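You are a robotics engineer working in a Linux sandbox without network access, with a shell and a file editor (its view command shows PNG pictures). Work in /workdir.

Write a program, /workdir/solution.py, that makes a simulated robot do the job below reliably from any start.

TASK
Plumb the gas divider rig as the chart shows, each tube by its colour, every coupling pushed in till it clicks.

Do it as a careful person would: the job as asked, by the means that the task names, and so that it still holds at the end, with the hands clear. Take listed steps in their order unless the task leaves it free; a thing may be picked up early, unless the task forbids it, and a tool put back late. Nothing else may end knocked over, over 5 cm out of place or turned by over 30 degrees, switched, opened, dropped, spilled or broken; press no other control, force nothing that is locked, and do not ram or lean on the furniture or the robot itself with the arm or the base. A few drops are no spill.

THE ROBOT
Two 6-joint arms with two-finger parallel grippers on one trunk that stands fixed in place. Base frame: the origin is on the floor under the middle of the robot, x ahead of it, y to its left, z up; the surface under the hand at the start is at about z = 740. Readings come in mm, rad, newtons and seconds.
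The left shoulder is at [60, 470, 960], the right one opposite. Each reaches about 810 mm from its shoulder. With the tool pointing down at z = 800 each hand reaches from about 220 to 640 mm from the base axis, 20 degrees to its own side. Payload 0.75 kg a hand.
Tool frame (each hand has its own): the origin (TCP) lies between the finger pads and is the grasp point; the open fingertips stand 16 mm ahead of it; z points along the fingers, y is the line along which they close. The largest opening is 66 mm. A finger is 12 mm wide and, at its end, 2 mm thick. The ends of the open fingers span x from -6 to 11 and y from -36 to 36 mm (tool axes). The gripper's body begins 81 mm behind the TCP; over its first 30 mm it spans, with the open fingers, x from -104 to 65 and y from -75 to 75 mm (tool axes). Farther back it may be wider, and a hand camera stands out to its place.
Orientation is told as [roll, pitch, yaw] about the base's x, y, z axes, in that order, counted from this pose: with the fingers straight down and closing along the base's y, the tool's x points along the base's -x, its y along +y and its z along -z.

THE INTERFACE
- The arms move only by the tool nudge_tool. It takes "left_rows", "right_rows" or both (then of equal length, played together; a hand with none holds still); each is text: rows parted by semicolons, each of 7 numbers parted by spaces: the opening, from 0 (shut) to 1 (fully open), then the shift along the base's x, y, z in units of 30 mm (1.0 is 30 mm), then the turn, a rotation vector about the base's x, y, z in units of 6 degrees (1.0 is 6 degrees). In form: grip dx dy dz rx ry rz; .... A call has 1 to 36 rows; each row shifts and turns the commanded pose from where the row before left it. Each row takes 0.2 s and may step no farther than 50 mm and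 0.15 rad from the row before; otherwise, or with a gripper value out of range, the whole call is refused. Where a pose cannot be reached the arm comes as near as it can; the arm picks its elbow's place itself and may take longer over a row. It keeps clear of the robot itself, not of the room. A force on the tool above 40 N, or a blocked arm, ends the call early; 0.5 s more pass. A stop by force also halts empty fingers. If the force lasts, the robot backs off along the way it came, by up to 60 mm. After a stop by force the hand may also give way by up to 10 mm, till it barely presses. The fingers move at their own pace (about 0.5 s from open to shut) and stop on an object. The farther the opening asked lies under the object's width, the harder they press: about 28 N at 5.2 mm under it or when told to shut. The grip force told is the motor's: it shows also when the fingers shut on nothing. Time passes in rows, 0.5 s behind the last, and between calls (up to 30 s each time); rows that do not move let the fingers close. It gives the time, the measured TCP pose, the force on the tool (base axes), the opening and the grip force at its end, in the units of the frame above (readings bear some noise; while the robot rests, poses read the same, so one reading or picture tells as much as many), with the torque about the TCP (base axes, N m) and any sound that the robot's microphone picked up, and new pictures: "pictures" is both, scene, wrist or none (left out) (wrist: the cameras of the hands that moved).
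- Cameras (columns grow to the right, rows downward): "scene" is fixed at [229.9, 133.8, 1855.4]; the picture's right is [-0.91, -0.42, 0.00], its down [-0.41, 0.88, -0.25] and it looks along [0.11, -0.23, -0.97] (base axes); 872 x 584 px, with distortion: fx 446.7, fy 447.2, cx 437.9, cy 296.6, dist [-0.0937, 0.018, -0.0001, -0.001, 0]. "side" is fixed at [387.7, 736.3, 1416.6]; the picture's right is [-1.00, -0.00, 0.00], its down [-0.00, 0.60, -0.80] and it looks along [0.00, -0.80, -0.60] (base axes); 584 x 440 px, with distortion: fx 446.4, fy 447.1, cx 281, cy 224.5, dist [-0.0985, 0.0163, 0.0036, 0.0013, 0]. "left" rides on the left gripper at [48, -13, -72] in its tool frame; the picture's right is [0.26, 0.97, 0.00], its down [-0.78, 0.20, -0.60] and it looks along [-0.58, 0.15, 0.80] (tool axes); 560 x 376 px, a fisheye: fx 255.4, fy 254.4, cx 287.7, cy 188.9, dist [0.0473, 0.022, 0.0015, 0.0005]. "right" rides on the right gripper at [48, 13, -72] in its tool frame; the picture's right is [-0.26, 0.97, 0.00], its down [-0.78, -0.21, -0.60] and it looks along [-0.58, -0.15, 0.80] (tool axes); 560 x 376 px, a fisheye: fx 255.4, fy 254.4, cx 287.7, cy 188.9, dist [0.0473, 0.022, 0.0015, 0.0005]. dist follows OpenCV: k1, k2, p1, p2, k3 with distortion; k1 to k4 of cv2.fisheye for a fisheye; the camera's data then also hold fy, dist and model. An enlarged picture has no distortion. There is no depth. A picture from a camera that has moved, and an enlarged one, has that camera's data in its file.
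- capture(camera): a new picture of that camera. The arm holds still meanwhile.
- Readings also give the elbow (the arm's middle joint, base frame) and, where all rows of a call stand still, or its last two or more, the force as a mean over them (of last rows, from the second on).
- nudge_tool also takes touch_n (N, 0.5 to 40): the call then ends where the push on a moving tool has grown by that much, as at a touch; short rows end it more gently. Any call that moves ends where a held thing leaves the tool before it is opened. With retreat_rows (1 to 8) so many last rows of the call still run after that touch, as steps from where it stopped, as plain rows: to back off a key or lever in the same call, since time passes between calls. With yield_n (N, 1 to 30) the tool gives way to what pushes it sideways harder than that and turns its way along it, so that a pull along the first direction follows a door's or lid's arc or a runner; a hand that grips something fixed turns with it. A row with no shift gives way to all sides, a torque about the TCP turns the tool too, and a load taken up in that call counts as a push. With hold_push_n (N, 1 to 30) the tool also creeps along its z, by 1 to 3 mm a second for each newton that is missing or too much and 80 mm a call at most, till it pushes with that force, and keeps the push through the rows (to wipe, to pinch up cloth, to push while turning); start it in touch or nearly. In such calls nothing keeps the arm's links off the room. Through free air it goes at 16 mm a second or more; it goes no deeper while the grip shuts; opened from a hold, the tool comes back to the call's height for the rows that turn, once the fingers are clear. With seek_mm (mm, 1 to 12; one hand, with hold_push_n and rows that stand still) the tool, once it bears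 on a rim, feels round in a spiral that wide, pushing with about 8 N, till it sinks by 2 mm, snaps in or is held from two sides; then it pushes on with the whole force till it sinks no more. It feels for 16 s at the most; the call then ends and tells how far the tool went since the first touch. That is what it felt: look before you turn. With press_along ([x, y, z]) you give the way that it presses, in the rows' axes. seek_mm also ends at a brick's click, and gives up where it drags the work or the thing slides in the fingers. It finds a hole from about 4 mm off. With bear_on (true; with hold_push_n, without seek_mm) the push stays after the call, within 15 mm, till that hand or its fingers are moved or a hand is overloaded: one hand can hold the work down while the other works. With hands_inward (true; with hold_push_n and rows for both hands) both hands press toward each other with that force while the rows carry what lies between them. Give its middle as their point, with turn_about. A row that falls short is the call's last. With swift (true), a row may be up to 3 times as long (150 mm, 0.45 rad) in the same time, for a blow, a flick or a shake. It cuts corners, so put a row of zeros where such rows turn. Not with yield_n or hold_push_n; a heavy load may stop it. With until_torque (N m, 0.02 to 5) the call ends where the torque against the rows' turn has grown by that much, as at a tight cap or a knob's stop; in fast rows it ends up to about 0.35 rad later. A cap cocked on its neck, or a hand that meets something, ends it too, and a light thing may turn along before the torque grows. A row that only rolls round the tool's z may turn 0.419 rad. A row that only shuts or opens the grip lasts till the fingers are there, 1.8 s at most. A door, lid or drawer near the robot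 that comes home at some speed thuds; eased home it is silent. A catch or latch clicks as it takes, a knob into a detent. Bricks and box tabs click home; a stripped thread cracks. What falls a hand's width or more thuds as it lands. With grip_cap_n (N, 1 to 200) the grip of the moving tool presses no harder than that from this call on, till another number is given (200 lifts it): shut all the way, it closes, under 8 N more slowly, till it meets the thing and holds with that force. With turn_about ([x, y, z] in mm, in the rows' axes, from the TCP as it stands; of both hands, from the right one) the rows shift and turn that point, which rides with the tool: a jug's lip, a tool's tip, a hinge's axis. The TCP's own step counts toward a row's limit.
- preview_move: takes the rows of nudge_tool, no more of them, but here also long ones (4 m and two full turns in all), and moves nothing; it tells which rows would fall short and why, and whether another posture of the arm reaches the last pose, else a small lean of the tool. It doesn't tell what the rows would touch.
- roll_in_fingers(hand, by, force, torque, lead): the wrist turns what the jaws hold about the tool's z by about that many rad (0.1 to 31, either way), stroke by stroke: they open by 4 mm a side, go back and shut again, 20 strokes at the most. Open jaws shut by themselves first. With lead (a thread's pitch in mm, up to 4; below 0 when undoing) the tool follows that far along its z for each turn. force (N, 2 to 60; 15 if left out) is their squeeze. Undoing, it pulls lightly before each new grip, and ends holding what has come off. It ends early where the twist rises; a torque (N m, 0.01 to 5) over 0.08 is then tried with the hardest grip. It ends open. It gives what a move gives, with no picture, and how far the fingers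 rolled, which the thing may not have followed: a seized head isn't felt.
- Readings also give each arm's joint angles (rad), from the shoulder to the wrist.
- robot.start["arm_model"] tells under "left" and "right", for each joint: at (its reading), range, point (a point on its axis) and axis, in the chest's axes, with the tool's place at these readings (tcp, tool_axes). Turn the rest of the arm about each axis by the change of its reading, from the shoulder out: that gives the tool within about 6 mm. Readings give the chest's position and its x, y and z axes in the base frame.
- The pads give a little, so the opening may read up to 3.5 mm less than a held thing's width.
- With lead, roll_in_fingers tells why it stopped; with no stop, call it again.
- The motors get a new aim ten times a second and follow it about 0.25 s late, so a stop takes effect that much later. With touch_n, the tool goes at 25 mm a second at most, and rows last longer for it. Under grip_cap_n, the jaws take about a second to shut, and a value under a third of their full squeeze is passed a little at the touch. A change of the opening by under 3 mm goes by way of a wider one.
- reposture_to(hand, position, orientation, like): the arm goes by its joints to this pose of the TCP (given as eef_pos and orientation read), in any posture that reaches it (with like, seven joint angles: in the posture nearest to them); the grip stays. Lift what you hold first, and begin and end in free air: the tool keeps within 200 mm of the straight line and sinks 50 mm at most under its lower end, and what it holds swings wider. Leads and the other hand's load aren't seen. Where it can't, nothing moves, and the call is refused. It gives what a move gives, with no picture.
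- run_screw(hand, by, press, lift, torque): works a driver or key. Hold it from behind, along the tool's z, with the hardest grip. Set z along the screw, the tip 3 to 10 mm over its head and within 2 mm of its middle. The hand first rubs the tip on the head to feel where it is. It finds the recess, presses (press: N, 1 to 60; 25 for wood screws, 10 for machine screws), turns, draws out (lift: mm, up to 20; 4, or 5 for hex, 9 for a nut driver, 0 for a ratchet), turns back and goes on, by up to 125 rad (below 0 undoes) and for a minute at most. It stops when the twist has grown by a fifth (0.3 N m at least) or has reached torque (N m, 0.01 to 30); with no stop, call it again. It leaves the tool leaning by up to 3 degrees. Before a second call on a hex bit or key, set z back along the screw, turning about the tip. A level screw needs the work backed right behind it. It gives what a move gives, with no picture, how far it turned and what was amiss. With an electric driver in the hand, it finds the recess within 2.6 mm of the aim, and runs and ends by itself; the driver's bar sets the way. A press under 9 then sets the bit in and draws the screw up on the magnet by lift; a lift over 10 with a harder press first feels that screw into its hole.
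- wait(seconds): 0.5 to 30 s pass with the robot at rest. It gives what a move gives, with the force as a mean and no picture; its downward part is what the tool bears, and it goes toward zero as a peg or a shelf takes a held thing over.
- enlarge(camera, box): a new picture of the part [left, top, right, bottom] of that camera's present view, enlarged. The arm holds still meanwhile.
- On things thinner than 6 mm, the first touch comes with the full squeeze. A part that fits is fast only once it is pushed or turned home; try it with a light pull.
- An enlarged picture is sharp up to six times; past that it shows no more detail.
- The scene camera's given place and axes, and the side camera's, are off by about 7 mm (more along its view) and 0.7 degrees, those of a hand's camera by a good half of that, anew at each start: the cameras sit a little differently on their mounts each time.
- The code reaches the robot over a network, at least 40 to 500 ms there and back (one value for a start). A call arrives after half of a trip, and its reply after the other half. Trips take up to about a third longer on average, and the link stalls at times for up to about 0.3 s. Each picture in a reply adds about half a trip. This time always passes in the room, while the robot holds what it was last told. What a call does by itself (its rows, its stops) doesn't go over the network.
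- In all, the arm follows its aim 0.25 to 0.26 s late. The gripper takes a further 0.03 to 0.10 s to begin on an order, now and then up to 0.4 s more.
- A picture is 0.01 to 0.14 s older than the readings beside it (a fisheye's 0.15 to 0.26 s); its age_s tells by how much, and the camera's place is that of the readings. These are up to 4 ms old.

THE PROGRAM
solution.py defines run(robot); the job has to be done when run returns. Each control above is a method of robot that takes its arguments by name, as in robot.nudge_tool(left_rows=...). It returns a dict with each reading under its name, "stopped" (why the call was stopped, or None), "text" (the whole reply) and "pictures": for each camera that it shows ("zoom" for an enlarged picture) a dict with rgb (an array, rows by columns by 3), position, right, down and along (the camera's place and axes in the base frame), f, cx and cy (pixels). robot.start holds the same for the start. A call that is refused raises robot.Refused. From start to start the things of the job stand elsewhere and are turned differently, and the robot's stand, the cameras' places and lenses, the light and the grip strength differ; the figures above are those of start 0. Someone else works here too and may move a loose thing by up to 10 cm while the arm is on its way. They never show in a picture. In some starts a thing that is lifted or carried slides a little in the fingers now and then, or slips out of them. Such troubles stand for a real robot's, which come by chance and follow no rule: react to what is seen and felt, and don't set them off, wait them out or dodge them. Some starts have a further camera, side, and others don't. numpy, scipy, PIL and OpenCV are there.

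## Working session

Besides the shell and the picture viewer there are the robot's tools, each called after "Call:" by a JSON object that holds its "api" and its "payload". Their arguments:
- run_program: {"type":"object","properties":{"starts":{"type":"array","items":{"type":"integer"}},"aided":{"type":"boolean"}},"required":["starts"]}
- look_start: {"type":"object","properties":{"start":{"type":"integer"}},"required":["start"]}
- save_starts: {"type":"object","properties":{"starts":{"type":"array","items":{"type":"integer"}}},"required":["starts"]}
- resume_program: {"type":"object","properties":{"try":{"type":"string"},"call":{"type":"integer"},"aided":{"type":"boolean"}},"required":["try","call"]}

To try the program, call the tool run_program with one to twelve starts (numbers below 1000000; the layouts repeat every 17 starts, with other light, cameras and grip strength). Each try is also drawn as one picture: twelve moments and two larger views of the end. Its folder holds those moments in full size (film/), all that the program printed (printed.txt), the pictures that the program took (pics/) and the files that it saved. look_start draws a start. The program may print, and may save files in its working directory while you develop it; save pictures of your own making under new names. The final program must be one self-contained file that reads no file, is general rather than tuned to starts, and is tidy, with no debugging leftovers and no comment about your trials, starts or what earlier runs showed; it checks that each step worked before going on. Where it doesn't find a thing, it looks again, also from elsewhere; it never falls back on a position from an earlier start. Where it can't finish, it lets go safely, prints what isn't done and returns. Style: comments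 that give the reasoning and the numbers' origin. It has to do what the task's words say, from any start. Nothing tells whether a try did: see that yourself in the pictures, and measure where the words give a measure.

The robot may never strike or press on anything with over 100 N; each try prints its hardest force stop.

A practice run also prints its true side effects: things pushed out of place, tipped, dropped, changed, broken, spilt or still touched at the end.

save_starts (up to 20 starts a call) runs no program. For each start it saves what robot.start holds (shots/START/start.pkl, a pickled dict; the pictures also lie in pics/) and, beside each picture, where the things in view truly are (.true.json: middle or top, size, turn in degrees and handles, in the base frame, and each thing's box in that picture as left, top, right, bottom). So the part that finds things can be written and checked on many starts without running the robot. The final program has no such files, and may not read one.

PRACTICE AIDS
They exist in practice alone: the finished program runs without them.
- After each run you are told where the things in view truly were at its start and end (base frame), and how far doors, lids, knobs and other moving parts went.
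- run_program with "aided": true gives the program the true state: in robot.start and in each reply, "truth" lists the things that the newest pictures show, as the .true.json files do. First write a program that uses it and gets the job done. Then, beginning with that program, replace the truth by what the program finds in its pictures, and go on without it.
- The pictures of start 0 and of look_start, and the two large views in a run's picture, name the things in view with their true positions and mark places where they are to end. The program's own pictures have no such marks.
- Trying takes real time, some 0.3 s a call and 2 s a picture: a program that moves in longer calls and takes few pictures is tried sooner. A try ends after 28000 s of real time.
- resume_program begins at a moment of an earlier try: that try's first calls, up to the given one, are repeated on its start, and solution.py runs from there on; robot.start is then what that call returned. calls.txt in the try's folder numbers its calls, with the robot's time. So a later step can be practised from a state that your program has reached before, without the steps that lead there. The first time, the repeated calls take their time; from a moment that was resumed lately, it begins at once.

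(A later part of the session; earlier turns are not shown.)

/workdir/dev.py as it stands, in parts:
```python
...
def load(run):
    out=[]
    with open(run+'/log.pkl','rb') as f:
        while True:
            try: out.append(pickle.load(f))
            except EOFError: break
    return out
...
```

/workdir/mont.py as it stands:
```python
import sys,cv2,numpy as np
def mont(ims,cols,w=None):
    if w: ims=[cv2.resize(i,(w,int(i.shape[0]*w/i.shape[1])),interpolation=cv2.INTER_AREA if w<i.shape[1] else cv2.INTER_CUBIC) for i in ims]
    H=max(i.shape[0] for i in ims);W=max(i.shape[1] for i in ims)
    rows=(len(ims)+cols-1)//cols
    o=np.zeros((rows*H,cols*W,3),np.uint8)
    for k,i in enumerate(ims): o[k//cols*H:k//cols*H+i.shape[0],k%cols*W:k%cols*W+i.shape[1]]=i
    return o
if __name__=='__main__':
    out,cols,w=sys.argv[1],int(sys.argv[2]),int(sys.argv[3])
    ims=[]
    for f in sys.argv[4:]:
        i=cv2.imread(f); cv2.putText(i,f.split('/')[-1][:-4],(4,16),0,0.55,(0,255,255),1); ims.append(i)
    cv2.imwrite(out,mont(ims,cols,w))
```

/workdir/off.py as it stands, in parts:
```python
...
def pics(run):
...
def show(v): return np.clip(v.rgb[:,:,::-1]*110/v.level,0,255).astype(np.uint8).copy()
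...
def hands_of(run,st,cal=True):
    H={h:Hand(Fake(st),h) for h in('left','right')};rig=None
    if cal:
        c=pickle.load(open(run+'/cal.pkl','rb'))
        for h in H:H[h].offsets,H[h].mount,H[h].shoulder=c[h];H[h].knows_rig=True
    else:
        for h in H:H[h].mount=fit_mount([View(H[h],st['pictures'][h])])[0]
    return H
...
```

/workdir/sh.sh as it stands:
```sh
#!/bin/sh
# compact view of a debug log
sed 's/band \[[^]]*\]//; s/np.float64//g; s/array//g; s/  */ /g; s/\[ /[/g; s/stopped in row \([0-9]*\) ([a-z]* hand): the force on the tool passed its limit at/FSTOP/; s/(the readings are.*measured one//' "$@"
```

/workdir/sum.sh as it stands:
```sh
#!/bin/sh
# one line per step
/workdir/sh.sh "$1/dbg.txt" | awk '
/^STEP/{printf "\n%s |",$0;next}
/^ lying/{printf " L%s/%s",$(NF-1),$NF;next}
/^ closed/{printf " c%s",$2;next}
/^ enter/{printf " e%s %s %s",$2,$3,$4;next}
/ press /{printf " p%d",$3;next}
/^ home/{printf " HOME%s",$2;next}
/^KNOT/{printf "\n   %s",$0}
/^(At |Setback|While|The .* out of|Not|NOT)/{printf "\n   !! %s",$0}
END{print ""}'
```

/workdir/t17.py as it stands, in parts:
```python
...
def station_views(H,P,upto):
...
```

Call:
{"api": "run_program", "payload": {"starts": [52,53,57,59,60,62,63,64,61,67]}}

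```text
start 52: the program ran to its end; ended at 888 s after 431 calls; force stops 2, the hardest at 40 N; side effects: none; picture: runs/022_start52/film.png
truly, at the start (base frame, mm): yellow tube middle [292.0, 6.0, 743.0]; yellow coupling middle [411.0, 78.0, 747.0], turned -76.0 degrees; yellow coupling middle [431.0, 1.0, 747.0], turned -76.0 degrees; red tube middle [295.0, 200.0, 743.0]; red coupling middle [403.0, 289.0, 747.0], turned -67.0 degrees; red coupling middle [434.0, 215.0, 747.0], turned -67.0 degrees; blue tube middle [330.0, -248.0, 743.0]; blue coupling middle [457.0, -188.0, 747.0], turned -82.0 degrees; blue coupling middle [469.0, -267.0, 747.0], turned -82.0 degrees; green tube middle [347.0, -444.0, 743.0]; green coupling middle [470.0, -377.0, 747.0], turned -78.0 degrees; green coupling middle [486.0, -455.0, 747.0], turned -78.0 degrees; purple tube middle [316.0, -286.0, 744.0]; purple coupling middle [442.0, -229.0, 747.0], turned -79.0 degrees; purple coupling middle [455.0, -308.0, 747.0], turned -80.0 degrees
truly, at the end (base frame, mm): yellow tube middle [422.0, 154.0, 755.0]; yellow coupling middle [552.0, 208.0, 780.0], turned -90.0 degrees; yellow coupling middle [552.0, 98.0, 780.0], turned -91.0 degrees; red tube middle [449.0, 111.0, 763.0]; red coupling middle [552.0, 282.0, 780.0], turned -90.0 degrees; red coupling middle [552.0, -62.0, 779.0], turned -89.0 degrees; blue tube middle [422.0, -45.0, 756.0]; blue coupling middle [552.0, 32.0, 780.0], turned -89.0 degrees; blue coupling middle [552.0, -130.0, 780.0], turned -89.0 degrees; green tube middle [421.0, -238.0, 757.0]; green coupling middle [552.0, -198.0, 780.0], turned -89.0 degrees; green coupling middle [552.0, -292.0, 780.0], turned -89.0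 degrees; purple tube middle [424.0, -421.0, 754.0]; purple coupling middle [553.0, -358.0, 780.0], turned -90.0 degrees; purple coupling middle [553.0, -470.0, 780.0], turned -90.0 degrees; peg board middle [428.0, 780.0, 750.0], turned -90.0 degrees
10 plugged; setbacks 0

start 53: the program ran to its end; ended at 735 s after 373 calls; force stops 1, the hardest at 40 N; side effects: none; picture: runs/022_start53/film.png
truly, at the start (base frame, mm): yellow tube middle [350.0, 64.0, 743.0]; yellow coupling middle [490.0, 63.0, 747.0], turned -107.0 degrees; yellow coupling middle [467.0, -13.0, 747.0], turned -107.0 degrees; red tube middle [338.0, 251.0, 743.0]; red coupling middle [477.0, 234.0, 747.0], turned -114.0 degrees; red coupling middle [445.0, 161.0, 747.0], turned -114.0 degrees; blue tube middle [334.0, -115.0, 743.0]; blue coupling middle [470.0, -85.0, 747.0], turned -94.0 degrees; blue coupling middle [464.0, -165.0, 747.0], turned -94.0 degrees; green tube middle [276.0, -397.0, 743.0]; green coupling middle [410.0, -359.0, 747.0], turned -91.0 degrees; green coupling middle [409.0, -439.0, 747.0], turned -91.0 degrees; purple tube middle [353.0, -290.0, 744.0]; purple coupling middle [484.0, -289.0, 747.0], turned -96.0 degrees; purple coupling middle [476.0, -369.0, 747.0], turned -96.0 degrees
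truly, at the end (base frame, mm): yellow tube middle [422.0, 149.0, 757.0]; yellow coupling middle [553.0, 208.0, 780.0], turned -90.0 degrees; yellow coupling middle [553.0, 98.0, 780.0], turned -91.0 degrees; red tube middle [450.0, 111.0, 762.0]; red coupling middle [553.0, 282.0, 780.0], turned -90.0 degrees; red coupling middle [553.0, -62.0, 780.0], turned -90.0 degrees; blue tube middle [422.0, -54.0, 757.0]; blue coupling middle [552.0, 32.0, 780.0], turned -89.0 degrees; blue coupling middle [552.0, -130.0, 780.0], turned -90.0 degrees; green tube middle [424.0, -267.0, 758.0]; green coupling middle [553.0, -198.0, 780.0], turned -89.0 degrees; green coupling middle [553.0, -292.0, 780.0], turned -90.0 degrees; purple tube middle [424.0, -393.0, 760.0]; purple coupling middle [553.0, -358.0, 780.0], turned -90.0 degrees; purple coupling middle [553.0, -470.0, 780.0], turned -90.0 degrees; peg board middle [428.0, 780.0, 750.0], turned -90.0 degrees
10 plugged; setbacks 0

start 57: the program ran to its end; ended at 837 s after 430 calls; force stops 1, the hardest at 40 N; side effects: none; picture: runs/022_start57/film.png
truly, at the start (base frame, mm): yellow tube middle [340.0, 7.0, 744.0]; yellow coupling middle [439.0, 106.0, 747.0], turned -61.0 degrees; yellow coupling middle [476.0, 35.0, 747.0], turned -65.0 degrees; red tube middle [374.0, 275.0, 743.0]; red coupling middle [514.0, 279.0, 747.0], turned -105.0 degrees; red coupling middle [493.0, 202.0, 747.0], turned -105.0 degrees; blue tube middle [321.0, -98.0, 744.0]; blue coupling middle [457.0, -67.0, 747.0], turned -93.0 degrees; blue coupling middle [453.0, -148.0, 747.0], turned -95.0 degrees; green tube middle [267.0, -363.0, 743.0]; green coupling middle [389.0, -298.0, 747.0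], turned -80.0 degrees; green coupling middle [406.0, -374.0, 747.0], turned -78.0 degrees; purple tube middle [374.0, -232.0, 743.0]; purple coupling middle [514.0, -234.0, 747.0], turned -107.0 degrees; purple coupling middle [490.0, -310.0, 747.0], turned -108.0 degrees
truly, at the end (base frame, mm): yellow tube middle [422.0, 148.0, 756.0]; yellow coupling middle [553.0, 208.0, 780.0], turned -90.0 degrees; yellow coupling middle [553.0, 98.0, 780.0], turned -90.0 degrees; red tube middle [450.0, 111.0, 761.0]; red coupling middle [552.0, 282.0, 780.0], turned -90.0 degrees; red coupling middle [553.0, -62.0, 780.0], turned -90.0 degrees; blue tube middle [423.0, -54.0, 756.0]; blue coupling middle [553.0, 32.0, 780.0], turned -90.0 degrees; blue coupling middle [553.0, -130.0, 780.0], turned -90.0 degrees; green tube middle [423.0, -261.0, 757.0]; green coupling middle [553.0, -198.0, 780.0], turned -89.0 degrees; green coupling middle [553.0, -292.0, 780.0], turned -89.0 degrees; purple tube middle [422.0, -418.0, 757.0]; purple coupling middle [553.0, -358.0, 780.0], turned -90.0 degrees; purple coupling middle [553.0, -470.0, 780.0], turned -90.0 degrees; bridge tube middle [358.0, 780.0, 773.0], turned -90.0 degrees
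10 plugged; setbacks 0

start 59: the program ran to its end; ended at 907 s after 432 calls; force stops 3, the hardest at 40 N; side effects: none; picture: runs/022_start59/film.png
truly, at the start (base frame, mm): yellow tube middle [384.0, -30.0, 743.0]; yellow coupling middle [524.0, -18.0, 747.0], turned -102.0 degrees; yellow coupling middle [507.0, -97.0, 747.0], turned -102.0 degrees; red tube middle [373.0, 275.0, 743.0]; red coupling middle [510.0, 245.0, 747.0], turned -119.0 degrees; red coupling middle [471.0, 175.0, 747.0], turned -119.0 degrees; blue tube middle [300.0, -168.0, 743.0]; blue coupling middle [428.0, -111.0, 747.0], turned -83.0 degrees; blue coupling middle [438.0, -191.0, 747.0], turned -83.0 degrees; green tube middle [270.0, -430.0, 743.0]; green coupling middle [409.0, -411.0, 747.0], turned -99.0 degrees; green coupling middle [396.0, -490.0, 747.0], turned -99.0 degrees; purple tube middle [403.0, -314.0, 743.0]; purple coupling middle [538.0, -278.0, 747.0], turned -92.0 degrees; purple coupling middle [536.0, -358.0, 747.0], turned -92.0 degrees; tubing chart middle [817.0, -228.0, 931.0], turned -84.0 degrees
truly, at the end (base frame, mm): yellow tube middle [421.0, 149.0, 757.0]; yellow coupling middle [553.0, 208.0, 780.0], turned -91.0 degrees; yellow coupling middle [552.0, 98.0, 780.0], turned -91.0 degrees; red tube middle [450.0, 111.0, 762.0]; red coupling middle [552.0, 282.0, 780.0], turned -90.0 degrees; red coupling middle [553.0, -62.0, 779.0], turned -90.0 degrees; blue tube middle [423.0, -44.0, 757.0]; blue coupling middle [553.0, 32.0, 780.0], turned -90.0 degrees; blue coupling middle [553.0, -130.0, 780.0], turned -90.0 degrees; green tube middle [421.0, -238.0, 758.0]; green coupling middle [552.0, -198.0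, 780.0], turned -89.0 degrees; green coupling middle [552.0, -293.0, 780.0], turned -88.0 degrees; purple tube middle [421.0, -416.0, 765.0]; purple coupling middle [553.0, -358.0, 780.0], turned -88.0 degrees; purple coupling middle [553.0, -470.0, 780.0], turned -90.0 degrees; peg board middle [428.0, 780.0, 750.0], turned -90.0 degrees
10 plugged; setbacks 0

start 60: the program ran to its end; ended at 817 s after 415 calls; force stops 0; side effects: none; picture: runs/022_start60/film.png
truly, at the start (base frame, mm): yellow tube middle [343.0, 51.0, 743.0]; yellow coupling middle [482.0, 69.0, 747.0], turned -99.0 degrees; yellow coupling middle [469.0, -10.0, 747.0], turned -99.0 degrees; red tube middle [324.0, 239.0, 743.0]; red coupling middle [464.0, 249.0, 747.0], turned -103.0 degrees; red coupling middle [446.0, 171.0, 747.0], turned -103.0 degrees; blue tube middle [360.0, -142.0, 744.0]; blue coupling middle [498.0, -117.0, 747.0], turned -96.0 degrees; blue coupling middle [489.0, -197.0, 747.0], turned -96.0 degrees; green tube middle [362.0, -468.0, 743.0]; green coupling middle [462.0, -370.0, 747.0], turned -62.0 degrees; green coupling middle [499.0, -441.0, 747.0], turned -62.0 degrees; purple tube middle [387.0, -201.0, 743.0]; purple coupling middle [521.0, -164.0, 747.0], turned -91.0 degrees; purple coupling middle [520.0, -244.0, 747.0], turned -91.0 degrees
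truly, at the end (base frame, mm): yellow tube middle [424.0, 136.0, 757.0]; yellow coupling middle [553.0, 208.0, 780.0], turned -91.0 degrees; yellow coupling middle [553.0, 98.0, 779.0], turned -90.0 degrees; red tube middle [450.0, 110.0, 762.0]; red coupling middle [553.0, 282.0, 780.0], turned -90.0 degrees; red coupling middle [553.0, -62.0, 779.0], turned -89.0 degrees; blue tube middle [431.0, -17.0, 757.0]; blue coupling middle [553.0, 32.0, 780.0], turned -89.0 degrees; blue coupling middle [552.0, -130.0, 780.0], turned -90.0 degrees; green tube middle [425.0, -268.0, 759.0]; green coupling middle [553.0, -198.0, 780.0], turned -90.0 degrees; green coupling middle [553.0, -292.0, 780.0], turned -91.0 degrees; purple tube middle [423.0, -402.0, 758.0]; purple coupling middle [553.0, -358.0, 780.0], turned -90.0 degrees; purple coupling middle [553.0, -470.0, 780.0], turned -90.0 degrees
10 plugged; setbacks 1

start 62: the program ran to its end; ended at 1059 s after 494 calls; force stops 1, the hardest at 40 N; side effects: none; picture: runs/022_start62/film.png
truly, at the start (base frame, mm): yellow tube middle [381.0, 88.0, 744.0]; yellow coupling middle [521.0, 127.0, 747.0], turned -99.0 degrees; yellow coupling middle [509.0, 48.0, 747.0], turned -99.0 degrees; red tube middle [291.0, 116.0, 743.0]; red coupling middle [428.0, 142.0, 747.0], turned -96.0 degrees; red coupling middle [420.0, 63.0, 747.0], turned -96.0 degrees; blue tube middle [322.0, -147.0, 744.0]; blue coupling middle [446.0, -72.0, 747.0], turned -75.0 degrees; blue coupling middle [456.0, -150.0, 747.0], turned -74.0 degrees; green tube middle [373.0, -391.0, 743.0]; green coupling middle [505.0, -436.0, 747.0], turned -126.0 degrees; green coupling middle [459.0, -501.0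, 747.0], turned -126.0 degrees; purple tube middle [368.0, -257.0, 744.0]; purple coupling middle [501.0, -280.0, 747.0], turned -124.0 degrees; purple coupling middle [485.0, -316.0, 747.0], turned -99.0 degrees
truly, at the end (base frame, mm): yellow tube middle [426.0, 131.0, 758.0]; yellow coupling middle [552.0, 208.0, 780.0], turned -90.0 degrees; yellow coupling middle [553.0, 98.0, 779.0], turned -91.0 degrees; red tube middle [451.0, 111.0, 757.0]; red coupling middle [553.0, 282.0, 780.0], turned -90.0 degrees; red coupling middle [552.0, -62.0, 780.0], turned -89.0 degrees; blue tube middle [422.0, -48.0, 758.0]; blue coupling middle [552.0, 32.0, 780.0], turned -89.0 degrees; blue coupling middle [552.0, -130.0, 780.0], turned -89.0 degrees; green tube middle [428.0, -278.0, 758.0]; green coupling middle [553.0, -198.0, 780.0], turned -90.0 degrees; green coupling middle [553.0, -292.0, 780.0], turned -90.0 degrees; purple tube middle [424.0, -399.0, 757.0]; purple coupling middle [552.0, -358.0, 780.0], turned -90.0 degrees; purple coupling middle [553.0, -470.0, 780.0], turned -90.0 degrees; peg board middle [428.0, 780.0, 750.0], turned -90.0 degrees
10 plugged; setbacks 2

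start 63: the program ran to its end; ended at 772 s after 330 calls; force stops 0; side effects: none; picture: runs/022_start63/film.png
truly, at the start (base frame, mm): yellow tube middle [275.0, 174.0, 744.0]; yellow coupling middle [409.0, 140.0, 747.0], turned -120.0 degrees; yellow coupling middle [374.0, 73.0, 747.0], turned -118.0 degrees; red tube middle [289.0, 236.0, 744.0]; red coupling middle [425.0, 273.0, 747.0], turned -92.0 degrees; red coupling middle [421.0, 196.0, 747.0], turned -92.0 degrees; blue tube middle [317.0, -13.0, 744.0]; blue coupling middle [439.0, 72.0, 747.0], turned -88.0 degrees; blue coupling middle [442.0, -8.0, 747.0], turned -88.0 degrees; green tube middle [342.0, -317.0, 743.0]; green coupling middle [482.0, -318.0, 747.0], turned -107.0 degrees; green coupling middle [459.0, -394.0, 747.0], turned -107.0 degrees; purple tube middle [290.0, -87.0, 743.0]; purple coupling middle [427.0, -61.0, 747.0], turned -96.0 degrees; purple coupling middle [420.0, -140.0, 747.0], turned -96.0 degrees; tubing chart middle [760.0, -21.0, 931.0], turned -100.0 degrees
truly, at the end (base frame, mm): yellow tube middle [409.0, 150.0, 766.0]; yellow coupling middle [503.0, 258.0, 780.0], turned -89.0 degrees; yellow coupling middle [502.0, 148.0, 780.0], turned -91.0 degrees; red tube middle [412.0, 173.0, 761.0]; red coupling middle [502.0, 332.0, 780.0], turned -90.0 degrees; red coupling middle [503.0, -11.0, 780.0], turned -92.0 degrees; blue tube middle [377.0, -24.0, 756.0]; blue coupling middle [502.0, 82.0, 780.0], turned -91.0 degrees; blue coupling middle [502.0, -80.0, 780.0], turned -89.0 degrees; green tube middle [372.0, -201.0, 758.0]; green coupling middle [503.0, -148.0, 780.0], turned -90.0 degrees; green coupling middle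 [503.0, -242.0, 780.0], turned -90.0 degrees; purple tube middle [371.0, -370.0, 756.0]; purple coupling middle [503.0, -308.0, 779.0], turned -89.0 degrees; purple coupling middle [503.0, -420.0, 780.0], turned -90.0 degrees; bridge tube middle [448.0, 830.0, 773.0], turned -90.0 degrees
10 plugged; setbacks 0

start 64: the program ran to its end; ended at 676 s after 364 calls; force stops 0; side effects: none; picture: runs/022_start64/film.png
truly, at the start (base frame, mm): yellow tube middle [355.0, 58.0, 745.0]; yellow coupling middle [490.0, 72.0, 747.0], turned -99.0 degrees; yellow coupling middle [478.0, -7.0, 747.0], turned -99.0 degrees; red tube middle [272.0, 73.0, 743.0]; red coupling middle [382.0, 158.0, 747.0], turned -69.0 degrees; red coupling middle [411.0, 84.0, 747.0], turned -69.0 degrees; blue tube middle [375.0, -154.0, 743.0]; blue coupling middle [497.0, -85.0, 747.0], turned -77.0 degrees; blue coupling middle [514.0, -164.0, 747.0], turned -78.0 degrees; green tube middle [375.0, -296.0, 744.0]; green coupling middle [510.0, -331.0, 747.0], turned -120.0 degrees; green coupling middle [469.0, -399.0, 747.0], turned -120.0 degrees; purple tube middle [337.0, -238.0, 744.0]; purple coupling middle [472.0, -257.0, 747.0], turned -115.0 degrees; purple coupling middle [445.0, -333.0, 747.0], turned -114.0 degrees
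truly, at the end (base frame, mm): yellow tube middle [425.0, 136.0, 757.0]; yellow coupling middle [552.0, 208.0, 780.0], turned -90.0 degrees; yellow coupling middle [553.0, 98.0, 780.0], turned -91.0 degrees; red tube middle [450.0, 114.0, 764.0]; red coupling middle [553.0, 282.0, 780.0], turned -90.0 degrees; red coupling middle [553.0, -62.0, 780.0], turned -90.0 degrees; blue tube middle [423.0, -54.0, 756.0]; blue coupling middle [553.0, 32.0, 780.0], turned -89.0 degrees; blue coupling middle [553.0, -130.0, 780.0], turned -90.0 degrees; green tube middle [422.0, -235.0, 757.0]; green coupling middle [553.0, -198.0, 780.0], turned -90.0 degrees; green coupling middle [553.0, -292.0, 780.0], turned -89.0 degrees; purple tube middle [420.0, -420.0, 759.0]; purple coupling middle [552.0, -358.0, 780.0], turned -90.0 degrees; purple coupling middle [552.0, -470.0, 780.0], turned -90.0 degrees
10 plugged; setbacks 0

start 61: the program ran to its end; ended at 801 s after 382 calls; force stops 0; side effects: none; picture: runs/022_start61/film.png
truly, at the start (base frame, mm): yellow tube middle [342.0, 145.0, 744.0]; yellow coupling middle [481.0, 141.0, 747.0], turned -106.0 degrees; yellow coupling middle [457.0, 64.0, 747.0], turned -109.0 degrees; red tube middle [384.0, 262.0, 744.0]; red coupling middle [496.0, 345.0, 747.0], turned -70.0 degrees; red coupling middle [523.0, 270.0, 747.0], turned -70.0 degrees; blue tube middle [371.0, 32.0, 743.0]; blue coupling middle [516.0, 8.0, 747.0], turned -130.0 degrees; blue coupling middle [465.0, -53.0, 747.0], turned -130.0 degrees; green tube middle [294.0, -255.0, 744.0]; green coupling middle [433.0, -212.0, 747.0], turned -86.0 degrees; green coupling middle [423.0, -310.0, 747.0], turned -97.0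 degrees; purple tube middle [401.0, -286.0, 743.0]; purple coupling middle [530.0, -233.0, 747.0], turned -83.0 degrees; purple coupling middle [538.0, -312.0, 747.0], turned -84.0 degrees
truly, at the end (base frame, mm): yellow tube middle [476.0, 123.0, 768.0]; yellow coupling middle [553.0, 258.0, 780.0], turned -90.0 degrees; yellow coupling middle [553.0, 148.0, 780.0], turned -90.0 degrees; red tube middle [458.0, 147.0, 770.0]; red coupling middle [552.0, 331.0, 780.0], turned -88.0 degrees; red coupling middle [553.0, -12.0, 780.0], turned -91.0 degrees; blue tube middle [425.0, -16.0, 756.0]; blue coupling middle [553.0, 82.0, 780.0], turned -91.0 degrees; blue coupling middle [552.0, -80.0, 780.0], turned -90.0 degrees; green tube middle [421.0, -185.0, 758.0]; green coupling middle [553.0, -148.0, 780.0], turned -90.0 degrees; green coupling middle [552.0, -242.0, 780.0], turned -89.0 degrees; purple tube middle [421.0, -370.0, 757.0]; purple coupling middle [553.0, -308.0, 780.0], turned -90.0 degrees; purple coupling middle [553.0, -420.0, 780.0], turned -90.0 degrees; peg board middle [428.0, 830.0, 750.0], turned -90.0 degrees
10 plugged; setbacks 0

start 67: the program ran to its end; ended at 726 s after 364 calls; force stops 1, the hardest at 40 N; side effects: none; picture: runs/022_start67/film.png
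truly, at the start (base frame, mm): yellow tube middle [330.0, 111.0, 743.0]; yellow coupling middle [468.0, 131.0, 747.0], turned -98.0 degrees; yellow coupling middle [456.0, 52.0, 747.0], turned -98.0 degrees; red tube middle [282.0, 353.0, 743.0]; red coupling middle [421.0, 336.0, 747.0], turned -114.0 degrees; red coupling middle [389.0, 263.0, 747.0], turned -114.0 degrees; blue tube middle [298.0, -196.0, 744.0]; blue coupling middle [423.0, -137.0, 747.0], turned -80.0 degrees; blue coupling middle [437.0, -216.0, 747.0], turned -81.0 degrees; green tube middle [305.0, -381.0, 743.0]; green coupling middle [445.0, -377.0, 747.0], turned -105.0 degrees; green coupling middle [424.0, -454.0, 747.0], turned -105.0 degrees; purple tube middle [303.0, -227.0, 743.0]; purple coupling middle [436.0, -181.0, 747.0], turned -85.0 degrees; purple coupling middle [438.0, -261.0, 747.0], turned -87.0 degrees; tubing chart middle [747.0, 65.0, 931.0], turned -96.0 degrees
truly, at the end (base frame, mm): yellow tube middle [373.0, 190.0, 756.0]; yellow coupling middle [503.0, 258.0, 780.0], turned -90.0 degrees; yellow coupling middle [503.0, 148.0, 780.0], turned -90.0 degrees; red tube middle [400.0, 161.0, 762.0]; red coupling middle [503.0, 332.0, 780.0], turned -90.0 degrees; red coupling middle [503.0, -12.0, 779.0], turned -91.0 degrees; blue tube middle [383.0, 36.0, 757.0]; blue coupling middle [502.0, 82.0, 780.0], turned -90.0 degrees; blue coupling middle [503.0, -80.0, 780.0], turned -90.0 degrees; green tube middle [385.0, -245.0, 759.0]; green coupling middle [503.0, -148.0, 780.0], turned -89.0 degrees; green coupling middle [503.0, -242.0, 780.0], turned -89.0 degrees; purple tube middle [394.0, -307.0, 759.0]; purple coupling middle [503.0, -308.0, 780.0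], turned -90.0 degrees; purple coupling middle [503.0, -420.0, 780.0], turned -90.0 degrees; bridge tube middle [308.0, 830.0, 773.0], turned -90.0 degrees
10 plugged; setbacks 0
```

```bash
cd /workdir; for d in runs/022_start*; do echo $d; ./sh.sh $d/dbg.txt | grep "^mount" | cut -c1-150;  ./sum.sh $d | grep -B1 '!!' | grep -v "^--" | cut -c1-170; done; python3 mont.py v/a.png 3 520 $(for d in runs/022_start*; do ls $d/film/11*; done | head -9)
```

```text
runs/022_start52
mount [47.5 -10.9 -71.1] 1.0 [(([47.6, -11. , -71. ]), 1.0), (([47.5, -10.9, -71. ]), 1.0), (([47.5, -10.9, -71. ]), 1.0)]
mount [47.9 12.1 -71.5] 1.0 [(([47.9, 12.1, -71.4]), 1.0), (([47.9, 12.1, -71.4]), 1.0), (([47.8, 12.1, -71.4]), 1.0)]
STEP 151 red [-165. 5. 7.] 23 -> 0 left [30. 0.] 0 0.0 -2 [15. 15.] -1.0 | L466/0.97 c12.9 e[1.6 -1.2 -1.9] p10 p17 p22 p25 p28
   !! At supply SPAN, the left arm FSTOP 40 N  p10 p17 HOME[12.9
STEP 208 yellow [-134. -253. 7.] -80 -> 2 left [35. 0.] 0 0.06 -2 [15. 15.] -1.0 | L395/0.99 c12.9 e[1.3 -1.7 -4. p10 p17 p22 p25
   !! At scrubber IN, the left arm FSTOP 40 N  p10 p17 p22 HOME[11.8
runs/022_start53
mount [46.5 -8.3 -68.8] 1.0 [(([46.5, -8.4, -68.7]), 0.984375), (([46.5, -8.3, -68.7]), 1.0), (([46.5, -8.3, -68.7]), 1.0)]
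mount [46.4 14.3 -63. ] 1.0 [(([46.5, 14.4, -62.8]), 1.0), (([46.4, 14.3, -62.9]), 1.0), (([46.5, 14.3, -62.9]), 0.984375)]
STEP 165 red [-89. -47. 7.] -22 -> 0 left [20. 0.] 0 0.16 -2 [15. 12.1] -1.0 | L471/1.0 c12.6 e[3.7 -0.2 -0.4] p10 p17 p22 p25 p28
   !! At supply SPAN, the left arm FSTOP 40 N  HOME[13.
runs/022_start57
mount [47.1 -11.1 -68.5] 1.0 [(([47.1, -11.1, -68.4]), 1.0), (([47.1, -11.1, -68.5]), 1.0), (([47.1, -11.1, -68.4]), 1.0)]
mount [50.2 12. -70.9] 1.0 [(([50.3, 12. , -70.9]), 1.0), (([50.3, 12. , -70.9]), 1.0), (([50.3, 12. , -70.9]), 1.0)]
STEP 368 purple [-107. -531. 7.] 7 -> 9 right [20. 0.] 0 0.13 -2 [15. 15.] -1.0 | L470/1.0 c12.7 e[1.3 0.1 -3.4] p10 p17 p22 p25
   !! At analyser feed IN, the right arm FSTOP 40 N  p10 p17 p22 HOME[12.6
runs/022_start59
mount [49.6 -15.1 -74.4] 1.0 [(([49.6, -15.1, -74.3]), 1.0), (([49.6, -15.1, -74.3]), 1.0), (([49.6, -15.1, -74.3]), 1.0)]
mount [46.2 13.2 -67.7] 1.0 [(([46.3, 13.2, -67.6]), 1.0), (([46.3, 13.2, -67.6]), 0.984375), (([46.3, 13.2, -67.6]), 1.0)]
STEP 239 blue [-191. -453. 7.] -15 -> 3 right [35. 0.] 0 0.67 -2 [15. 14.6] -1.0 | L530/1.0 c12.7 e[6. 0.1 -0.5] p10 p17
   !! At scrubber OUT, the right arm FSTOP 40 N  p10 p17 p22 HOME[12.9
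STEP 393 red [-145. -295. 7.] -53 -> 4 right [30. 0.] 20 1.65 -2 [15. 15.] -1.0 | L481/1.0 c12.7 e[1.7 2.2 -2. p10 e[2. 1.6 -1.7] p10 p17 p22 p25
   !! At divider SPAN, the right arm FSTOP 40 N  HOME[13.9
runs/022_start60
mount [49.6 -16. -73.9] 1.0 [(([49.7, -16.1, -73.8]), 1.0), (([49.7, -16. , -73.9]), 1.0), (([49.7, -16. , -73.9]), 1.0)]
mount [50.5 12.3 -74.2] 1.0 [(([50.5, 12.2, -74.2]), 1.0), (([50.5, 12.3, -74.1]), 1.0), (([50.5, 12.3, -74.2]), 1.0)]
STEP 203 purple [-58. -445. 7.] 22 -> 8 right [30. 0.] -10 0.46 -2 [15. 14.6] -1.0 | L480/1.0 c13.0
   !! Setback: the purple coupling has slid too far in the fingers
runs/022_start61
mount [46. -15.8 -70.5] 1.0 [(([46. , -15.8, -70.6]), 1.0), (([46. , -15.8, -70.6]), 1.0), (([46. , -15.8, -70.6]), 1.0)]
mount [42.1 8.6 -70.6] 1.0 [(([42.2, 8.7, -70.6]), 0.953125), (([42.1, 8.6, -70.6]), 1.0), (([42.1, 8.6, -70.6]), 1.0)]
runs/022_start62
mount [50.4 -13.3 -81.9] 1.0 [(([50.4, -13.4, -81.8]), 1.0), (([50.4, -13.3, -81.8]), 1.0), (([50.4, -13.3, -81.8]), 1.0)]
mount [49.6 13.2 -73.3] 1.0 [(([49.6, 13.2, -73.3]), 1.0), (([49.6, 13.2, -73.3]), 1.0), (([49.6, 13.2, -73.3]), 1.0)]
STEP 311 green [-156. -389. 7.] 89 -> 7 right [30. 0.] 0 0.17 -2 [8.8 15. ] 3.0 | L427/0.93 c13.4
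   !! Setback: the green coupling has slid too far in the fingers
STEP 395 red [-146. -220. 7.] -40 -> 4 park [-150. -172. 7.] -20 left [15. 0.] 0 2.14 -2 [8.8 8.8] 3.0 | L426/1.0 c1.7
   !! Setback: the fingers shut to 1.7 mm on the red coupling
STEP 459 red [-150. -304. 7.] -62 -> 4 right [30. 0.] 35 2.05 -2 [15. 15.] -1.0 | L489/0.99 c12.6 e[1.5 2.1 -2.6] p10 p17 p22 p25
   !! At divider SPAN, the right arm FSTOP 40 N  p10 p17 HOME[12.5
runs/022_start63
mount [46.5 -15.9 -68. ] 1.0 [(([46.6, -16.1, -68. ]), 1.0), (([46.5, -15.9, -68. ]), 1.0), (([46.5, -15.9, -68. ]), 1.0)]
mount [46.7 11.2 -70.8] 1.0 [(([46.8, 11.4, -70.9]), 0.9375), (([46.7, 10.9, -70.9]), 0.984375), (([46.7, 11. , -70.8]), 1.0)]
runs/022_start64
mount [52.7 -7.1 -70.5] 1.0 [(([52.6, -7. , -70.5]), 1.0), (([52.7, -7.2, -70.5]), 1.0), (([52.7, -7.1, -70.5]), 1.0)]
mount [49.5 13. -75.8] 1.0 [(([49.5, 13. , -75.8]), 1.0), (([49.5, 12.9, -75.8]), 1.0), (([49.5, 12.9, -75.8]), 1.0)]
runs/022_start67
mount [48. -3.2 -71. ] 1.0 [(([48. , -3.2, -71. ]), 1.0), (([48.1, -3.3, -71. ]), 0.96875), (([48.1, -3.2, -70.9]), 1.0)]
mount [46.5 15.7 -76.6] 1.0 [(([46.6, 15.7, -76.6]), 0.921875), (([46.5, 15.5, -76.6]), 1.0), (([46.5, 15.6, -76.6]), 1.0)]
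```

View /workdir/v/a.png

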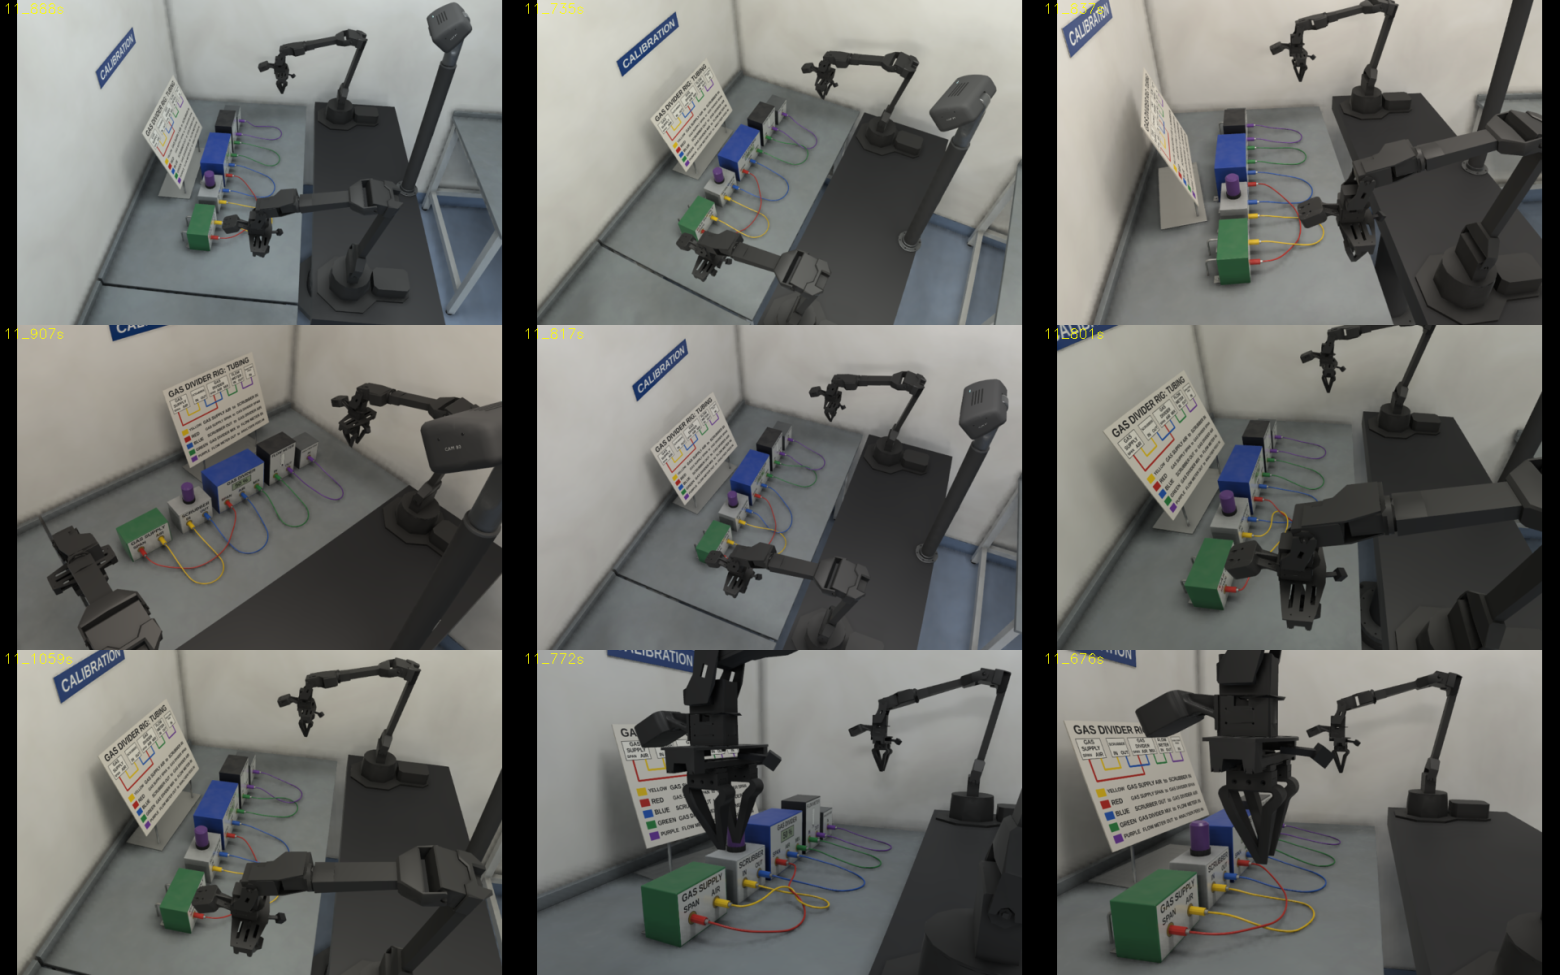

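```bash
cd /workdir && for p in "52 151" "52 208" "57 368" "59 393"; do set -- $p; ./sh.sh runs/022_start$1/dbg.txt | awk "/^STEP $2 /{f=1} f{print} /clicked into/{if(f)exit}" | sed -n '/ held /,$p' | cut -c1-170 | head -17; echo; done; cat > t25.py <<'E'
from t17 import *
ims=[]
for run in sys.argv[1:]:
    st,lg,P=pics(run);H=hands_of(run,st);V=station_views(H,P,1e9)
    ims+=[show(v)[:230] for v in V[1:4]]
cv2.imwrite('v/a.png',mont(ims,3,520))
E
python3 t25.py runs/022_start61 runs/022_start63 runs/020_start44 runs/020_start45
```

```text
 held [(([2.8, 0.1, 10.7]), ([27.7, 0.5]), 0.9), (([2.9, 0.1, 10.6]), ([27.8, 0.5]), 0.9)] [4.8 0. 9. ] 22 384
 port [0.2 0.9 0.7] 105
 161 left [-41.9 1.3 51. ] err [1.3 0.5 -0.5] [-0. -0.4 0. ] q [-28 43 93 36 24 -54] dq [1 2 1 16 -7 -16] F [-13.9 6.5 3.1] 12.9 340.1
 held [(([2.9, 0.1, 10.4]), ([27.5, 0.6]), 0.92), (([2.9, 0.1, 10.4]), ([27.5, 0.6]), 0.92)] [4.9 0.1 6.8] 15 356
 port [-0.5 0.9 0.7] 74
 163 left [-36.3 1. 51.5] err [0.5 0.2 0.2] [-0.3 0.1 0.1] q [-27 44 91 33 25 -50] dq [3 0 -2 -15 0 13] F [-15.3 6.4 3.1] 12.9 341.8
 tip [-5.6 0.2 0.1]
 164 left [-29. -0.5 49.7] err [-5.3 -1.3 -1.6] [0.3 0.7 0.2] q [-27 45 88 31 27 -48] dq [-8 -3 8 0 11 -8] F [-28. 9.7 8.5] 12.9 343.6
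 enter [1.6 -1.2 -1.9]
 165 press 10.0 [4.4 -1. -1.3] [0.2 -0. -0.1] F [1.9 -4. 1. ] []
 166 press 17.0 [1.6 -0.7 -1.6] [0.1 -0.2 -0.2] F [-14.5 -0.1 4. ] []
 167 press 22.0 [1.2 -1.2 -1.6] [0.1 -0.1 -0.3] F [-18.7 1.3 5.5] []
 168 press 25.0 [0.4 -1.1 -1.6] [0.2 -0.2 -0.6] F [-34.5 8. 6.1] []
 169 press 28.0 [1.3 -0.7 -1.4] [0.2 -0.2 -0.3] F [-4.2 3.1 1.7] FSTOP 40 N  []
At supply SPAN, the left arm FSTOP 40 N 
 held [(([2.9, 0.2, 10.3]), ([24. , -0.4]), 0.8), (([2.8, 0.2, 10.4]), ([23.8, -0.4]), 0.84)] [2.9 0.1 9.5] 12 436
 port [-0.4 0.6 0.5] 34

 held [(([1.8, 0.2, 12.5]), ([34. , -0.3]), 0.98), (([1.8, 0.2, 12.5]), ([34. , -0.3]), 0.98)] [7.6 0. 6.4] 35 300
 port [0.6 0.5 0.2] 107
 218 left [-45.4 -181.8 50.8] err [0.5 0.9 -0.7] [0.1 -0. 0.1] q [-46 57 68 42 35 -73] dq [2 1 1 2 -1 -1] F [-3. 3.8 -7.8] 12.9 461.3
 held [(([1.7, 0.2, 12.7]), ([33.7, -0.2]), 0.98), (([1.7, 0.2, 12.6]), ([33.8, -0.3]), 1.0)] [4.5 0.2 9.5] 33 317
 port [-0. 0.2 -0.3] 69
 220 left [-41. -181.6 50.6] err [-1.4 1.4 -0.5] [-0.1 -0. -0. ] q [-46 57 67 40 35 -71] dq [0 -5 13 7 -8 -8] F [-14.7 14.7 3.4] 12.9 463.0
 tip [-7.4 1.4 -0.5]
 221 left [-32. -185.1 47.7] err [-5.5 -2.1 -3.4] [0.2 1. 0.7] q [-45 60 63 37 37 -68] dq [-9 5 -5 -18 19 -2] F [-27.6 21.7 8.2] 12.9 465.1
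 enter [1.3 -1.7 -4. ]
 222 press 10.0 [3.1 -0.9 -3.1] [0.4 0.4 0.6] F [-3. -4.3 2.7] []
 223 press 17.0 [2.6 -0.7 -2.8] [0.4 0.1 -0. ] F [-25.8 15.2 3.3] []
 224 press 22.0 [0.2 -0.8 -2.8] [0.4 0.2 -0.2] F [-27. 10. 2.8] []
 225 press 25.0 [1. -0.4 -2.7] [0.4 0.1 0.2] F [-5.8 5.5 1.6] FSTOP 40 N  []
At scrubber IN, the left arm FSTOP 40 N 
 held [(([1.9, 0.2, 11.6]), ([27.3, -0.6]), 0.81), (([2. , 0.2, 11.5]), ([27.4, -0.7]), 0.83)] [3.8 0.2 6.9] 19 403
 port [0.1 0.4 0.2] 38
 228 press 10.0 [0.4 0. 0.3] [0.2 -0.3 -0.1] F [-25.9 17. 7.3] []

 held [(([2. , 0.2, 8.8]), ([20.3, 0.5]), 0.83), (([2. , 0.2, 8.9]), ([20.2, 0.5]), 0.85)] [0.7 0. 10.5] 12 416
 port [-0.3 -0.1 -0.3] 90
 378 right [-43.5 -753. 48.8] err [-1. -0.7 0. ] [0. 0.3 -0. ] q [0 39 99 -1 22 1] dq [-2 -1 0 1 6 -2] F [-16. -0.8 3.3] 12.7 739.1
 held [(([2.1, 0.2, 8.7]), ([20.4, 0.5]), 0.82), (([2.1, 0.2, 8.8]), ([20.4, 0.5]), 0.82)] [2. 0.2 9.8] 17 429
 port [-0.4 0.3 -0. ] 92
 380 right [-36.2 -751.4 47.6] err [-0.8 0.5 -1.2] [-0.2 0.1 0.4] q [1 40 98 -2 22 1] dq [1 2 2 -1 -3 -6] F [-15.3 0.1 4.4] 12.7 740.8
 tip [-6.8 0.7 -1.3]
 381 right [-28. -751.8 46.1] err [-5.5 0.2 -2.8] [-0.1 1.1 -0.2] q [1 41 95 -2 25 2] dq [2 -1 9 -9 10 13] F [-32.7 0.7 10.3] 12.7 742.6
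 enter [1.3 0.1 -3.4]
 382 press 10.0 [3.4 -0.3 -2.1] [-0.1 0.1 -0.1] F [-7.9 -1.1 1.2] []
 383 press 17.0 [1.9 -0.4 -2.1] [-0. -0.1 -0.1] F [-31.6 0.1 3. ] []
 384 press 22.0 [1.3 -0.4 -2.2] [-0. -0.1 -0.1] F [-35.8 -0.2 6.1] []
 385 press 25.0 [0.5 -0.3 -2.1] [-0.3 -0. -0.3] F [6.2 -1. 5. ] FSTOP 40 N  []
At analyser feed IN, the right arm FSTOP 40 N 
 held [(([2.1, 0.2, 8.7]), ([16.3, 0. ]), 0.81), (([2.1, 0.2, 8.7]), ([16.2, -0.1]), 0.79)] [2.1 0.2 7.8] 8 437
 port [0.2 -0.2 -0.1] 47
 388 press 10.0 [-0. -0. -0.6] [0.1 -0.5 0.3] F [-29.8 0.2 10.1] []

 held [(([0.1, 0.1, 11.1]), ([30.5, -0.7]), 1.0), (([0.1, 0.1, 11.1]), ([30.5, -0.7]), 1.0)] [1.8 0. 9. ] 22 332
 port [-0.2 0.3 -0.3] 67
 403 right [-46.6 -346.7 48.4] err [0.1 -0.5 -0.5] [0.3 -0.5 0.1] q [45 57 68 -27 24 73] dq [0 -3 11 -20 -17 18] F [-14.6 -14.6 4.5] 12.7 855.5
 held [(([0. , 0.1, 11. ]), ([29.9, -1. ]), 0.93), (([0. , 0.1, 11. ]), ([30., -1.]), 0.93)] [0.4 0.1 9. ] 18 332
 port [-0.6 0.2 -0.4] 65
 405 right [-40.5 -345.8 48.7] err [-0.4 0.6 -0.1] [0.3 0.2 0.1] q [44 58 66 -22 26 69] dq [-1 -1 2 10 -6 -7] F [-14.6 -15. 3.6] 12.7 857.5
 tip [-6.5 0.6 -0.2]
 406 right [-32.3 -344. 47.2] err [-5.2 2.3 -1.7] [-0.3 0.6 -0.1] q [44 59 63 -21 28 66] dq [9 0 1 3 12 6] F [-27.8 -21.7 9.2] 12.7 859.4
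 enter [1.7 2.2 -2. ]
 407 press 10.0 [0.4 2.2 -1.6] [-0.4 0.6 -0.1] F [-11.6 -1.8 7. ] []
 409 right [-55.5 -347.3 49.6] err [2.6 -1. 0.8] [-0.3 0.3 0.1] q [45 56 69 -25 26 72] dq [-6 3 -13 22 12 -30] F [14.8 15.4 -7.8] 12.7 863.6
 held [(([-0., 0., 11.]), ([26.8, 0.2]), 0.86), (([-0., -0., 11.]), ([26.7, 0.2]), 0.88)] [0.9 0.1 10.1] 15 329
 port [-0.3 0.5 -0.2] 65
 411 right [-48.5 -346.1 48.1] err [-2.3 -0.1 -1.2] [-0. -0.4 0.2] q [44 57 66 -16 27 62] dq [4 -4 15 -18 -14 16] F [-15. -14.6 3.1] 12.7 866.0
 held [(([-0., 0., 11.]), ([26.7, 0.2]), 0.88), (([-0., -0., 11.]), ([26.6, 0.1]), 0.88)] [0.9 -0. 11.9] 19 361
 port [-1. 0.2 -0.3] 84
 413 right [-40.4 -346.1 48.8] err [-0.4 0.3 -0.4] [0. -0. 0.1] q [43 58 64 -14 28 59] dq [1 0 1 0 -2 -2] F [-16.2 -14.3 2.3] 12.7 867.8
```

View /workdir/v/a.png

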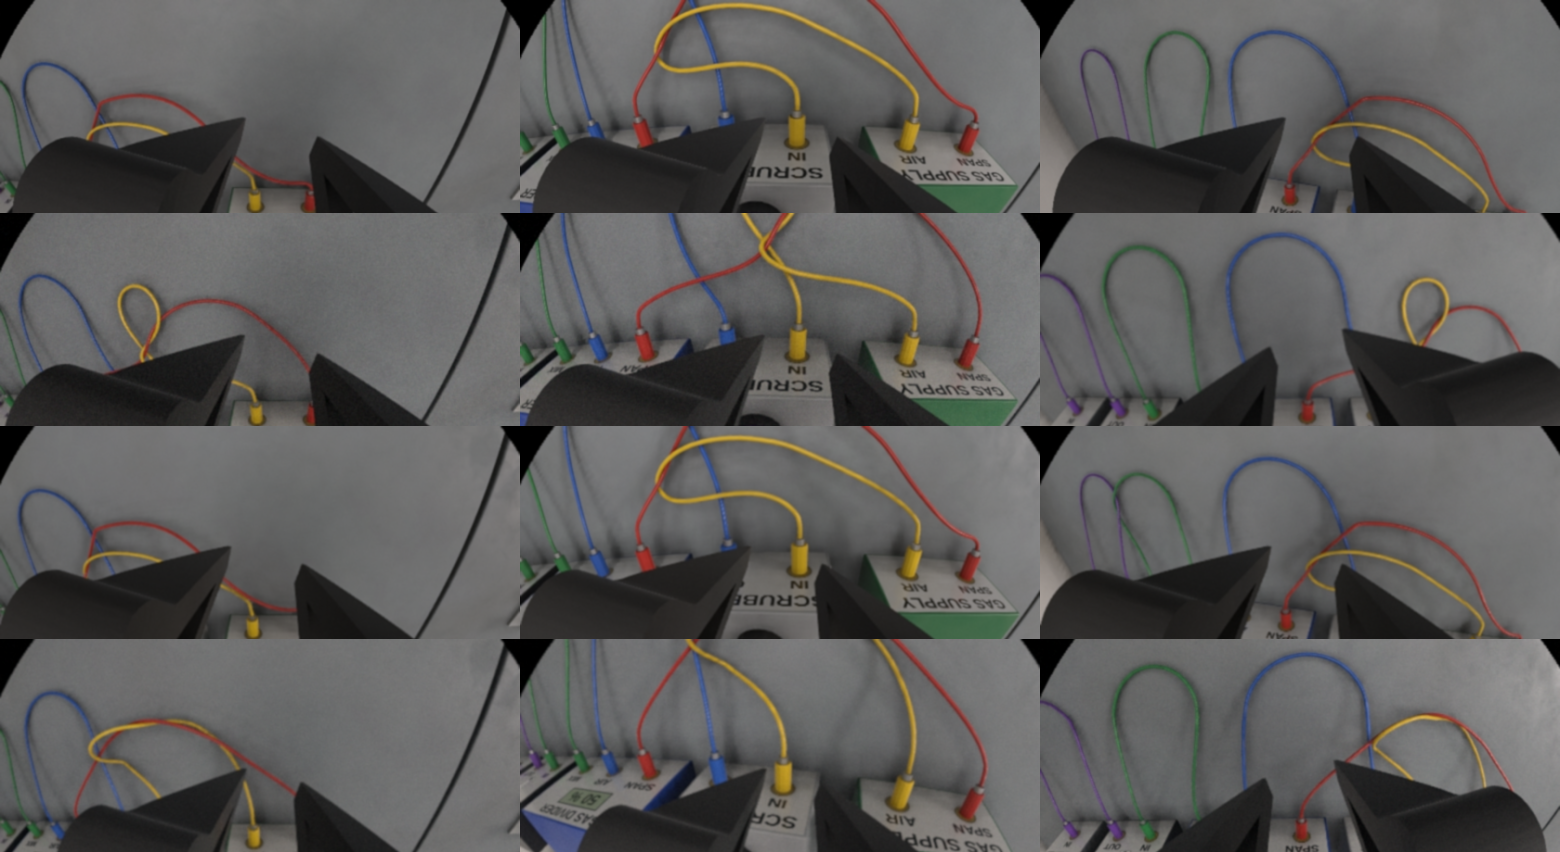

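```bash
cd /workdir && python3 mont.py v/a.png 4 390 $(ls runs/020_start*/pics/000_scene.png runs/022_start*/pics/000_scene.png | head -20); python3 - <<'E'
import json,glob
for f in sorted(glob.glob('/workdir/runs/02[02]_start*/pics/000_scene.json')):
    j=json.load(open(f));print(f.split('/')[3],j['position'],[round(a,2) for a in j['along']],round(j['f']),round(j['cx']))
E
ls shots | wc -l
```

```text
020_start36 [280.3, 531.8, 1598.0] [0.16, -0.62, -0.77] 568 438
020_start37 [49.5, 920.5, 2193.2] [0.2, -0.59, -0.78] 723 438
020_start38 [325.8, 724.1, 1544.5] [0.2, -0.67, -0.71] 573 438
020_start39 [356.8, 566.5, 1648.8] [0.06, -0.58, -0.81] 544 438
020_start40 [362.9, 606.4, 1595.0] [0.06, -0.66, -0.75] 585 438
020_start41 [346.8, 710.0, 1444.3] [0.03, -0.8, -0.6] 602 438
020_start44 [359.4, 661.5, 1543.7] [0.04, -0.68, -0.73] 553 438
020_start45 [318.8, 646.5, 1510.4] [0.1, -0.75, -0.66] 633 438
020_start48 [472.6, 742.9, 1970.5] [-0.04, -0.58, -0.82] 723 438
020_start49 [423.0, 853.6, 1867.3] [-0.04, -0.64, -0.77] 711 438
020_start50 [185.9, 616.3, 1582.0] [0.22, -0.61, -0.76] 536 438
020_start51 [44.2, -530.2, 1699.1] [0.35, 0.46, -0.81] 616 438
022_start52 [270.4, 1189.0, 2013.7] [0.08, -0.73, -0.68] 723 438
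022_start53 [-80.1, 866.6, 2213.4] [0.27, -0.56, -0.78] 723 438
022_start57 [519.4, 1032.1, 1596.6] [-0.1, -0.82, -0.57] 723 438
022_start59 [-287.6, 481.3, 1834.5] [0.55, -0.44, -0.71] 723 438
022_start60 [2.7, 985.4, 2181.0] [0.24, -0.61, -0.76] 723 438
022_start61 [324.3, 722.8, 1456.6] [0.08, -0.76, -0.64] 550 438
022_start62 [231.8, 920.6, 1714.0] [0.16, -0.76, -0.63] 723 438
022_start63 [97.7, 846.8, 1092.7] [0.41, -0.89, -0.21] 701 438
022_start64 [259.0, 812.4, 1097.4] [0.15, -0.97, -0.2] 692 438
022_start67 [-447.7, 932.8, 2051.7] [0.47, -0.57, -0.67] 723 438
20
```

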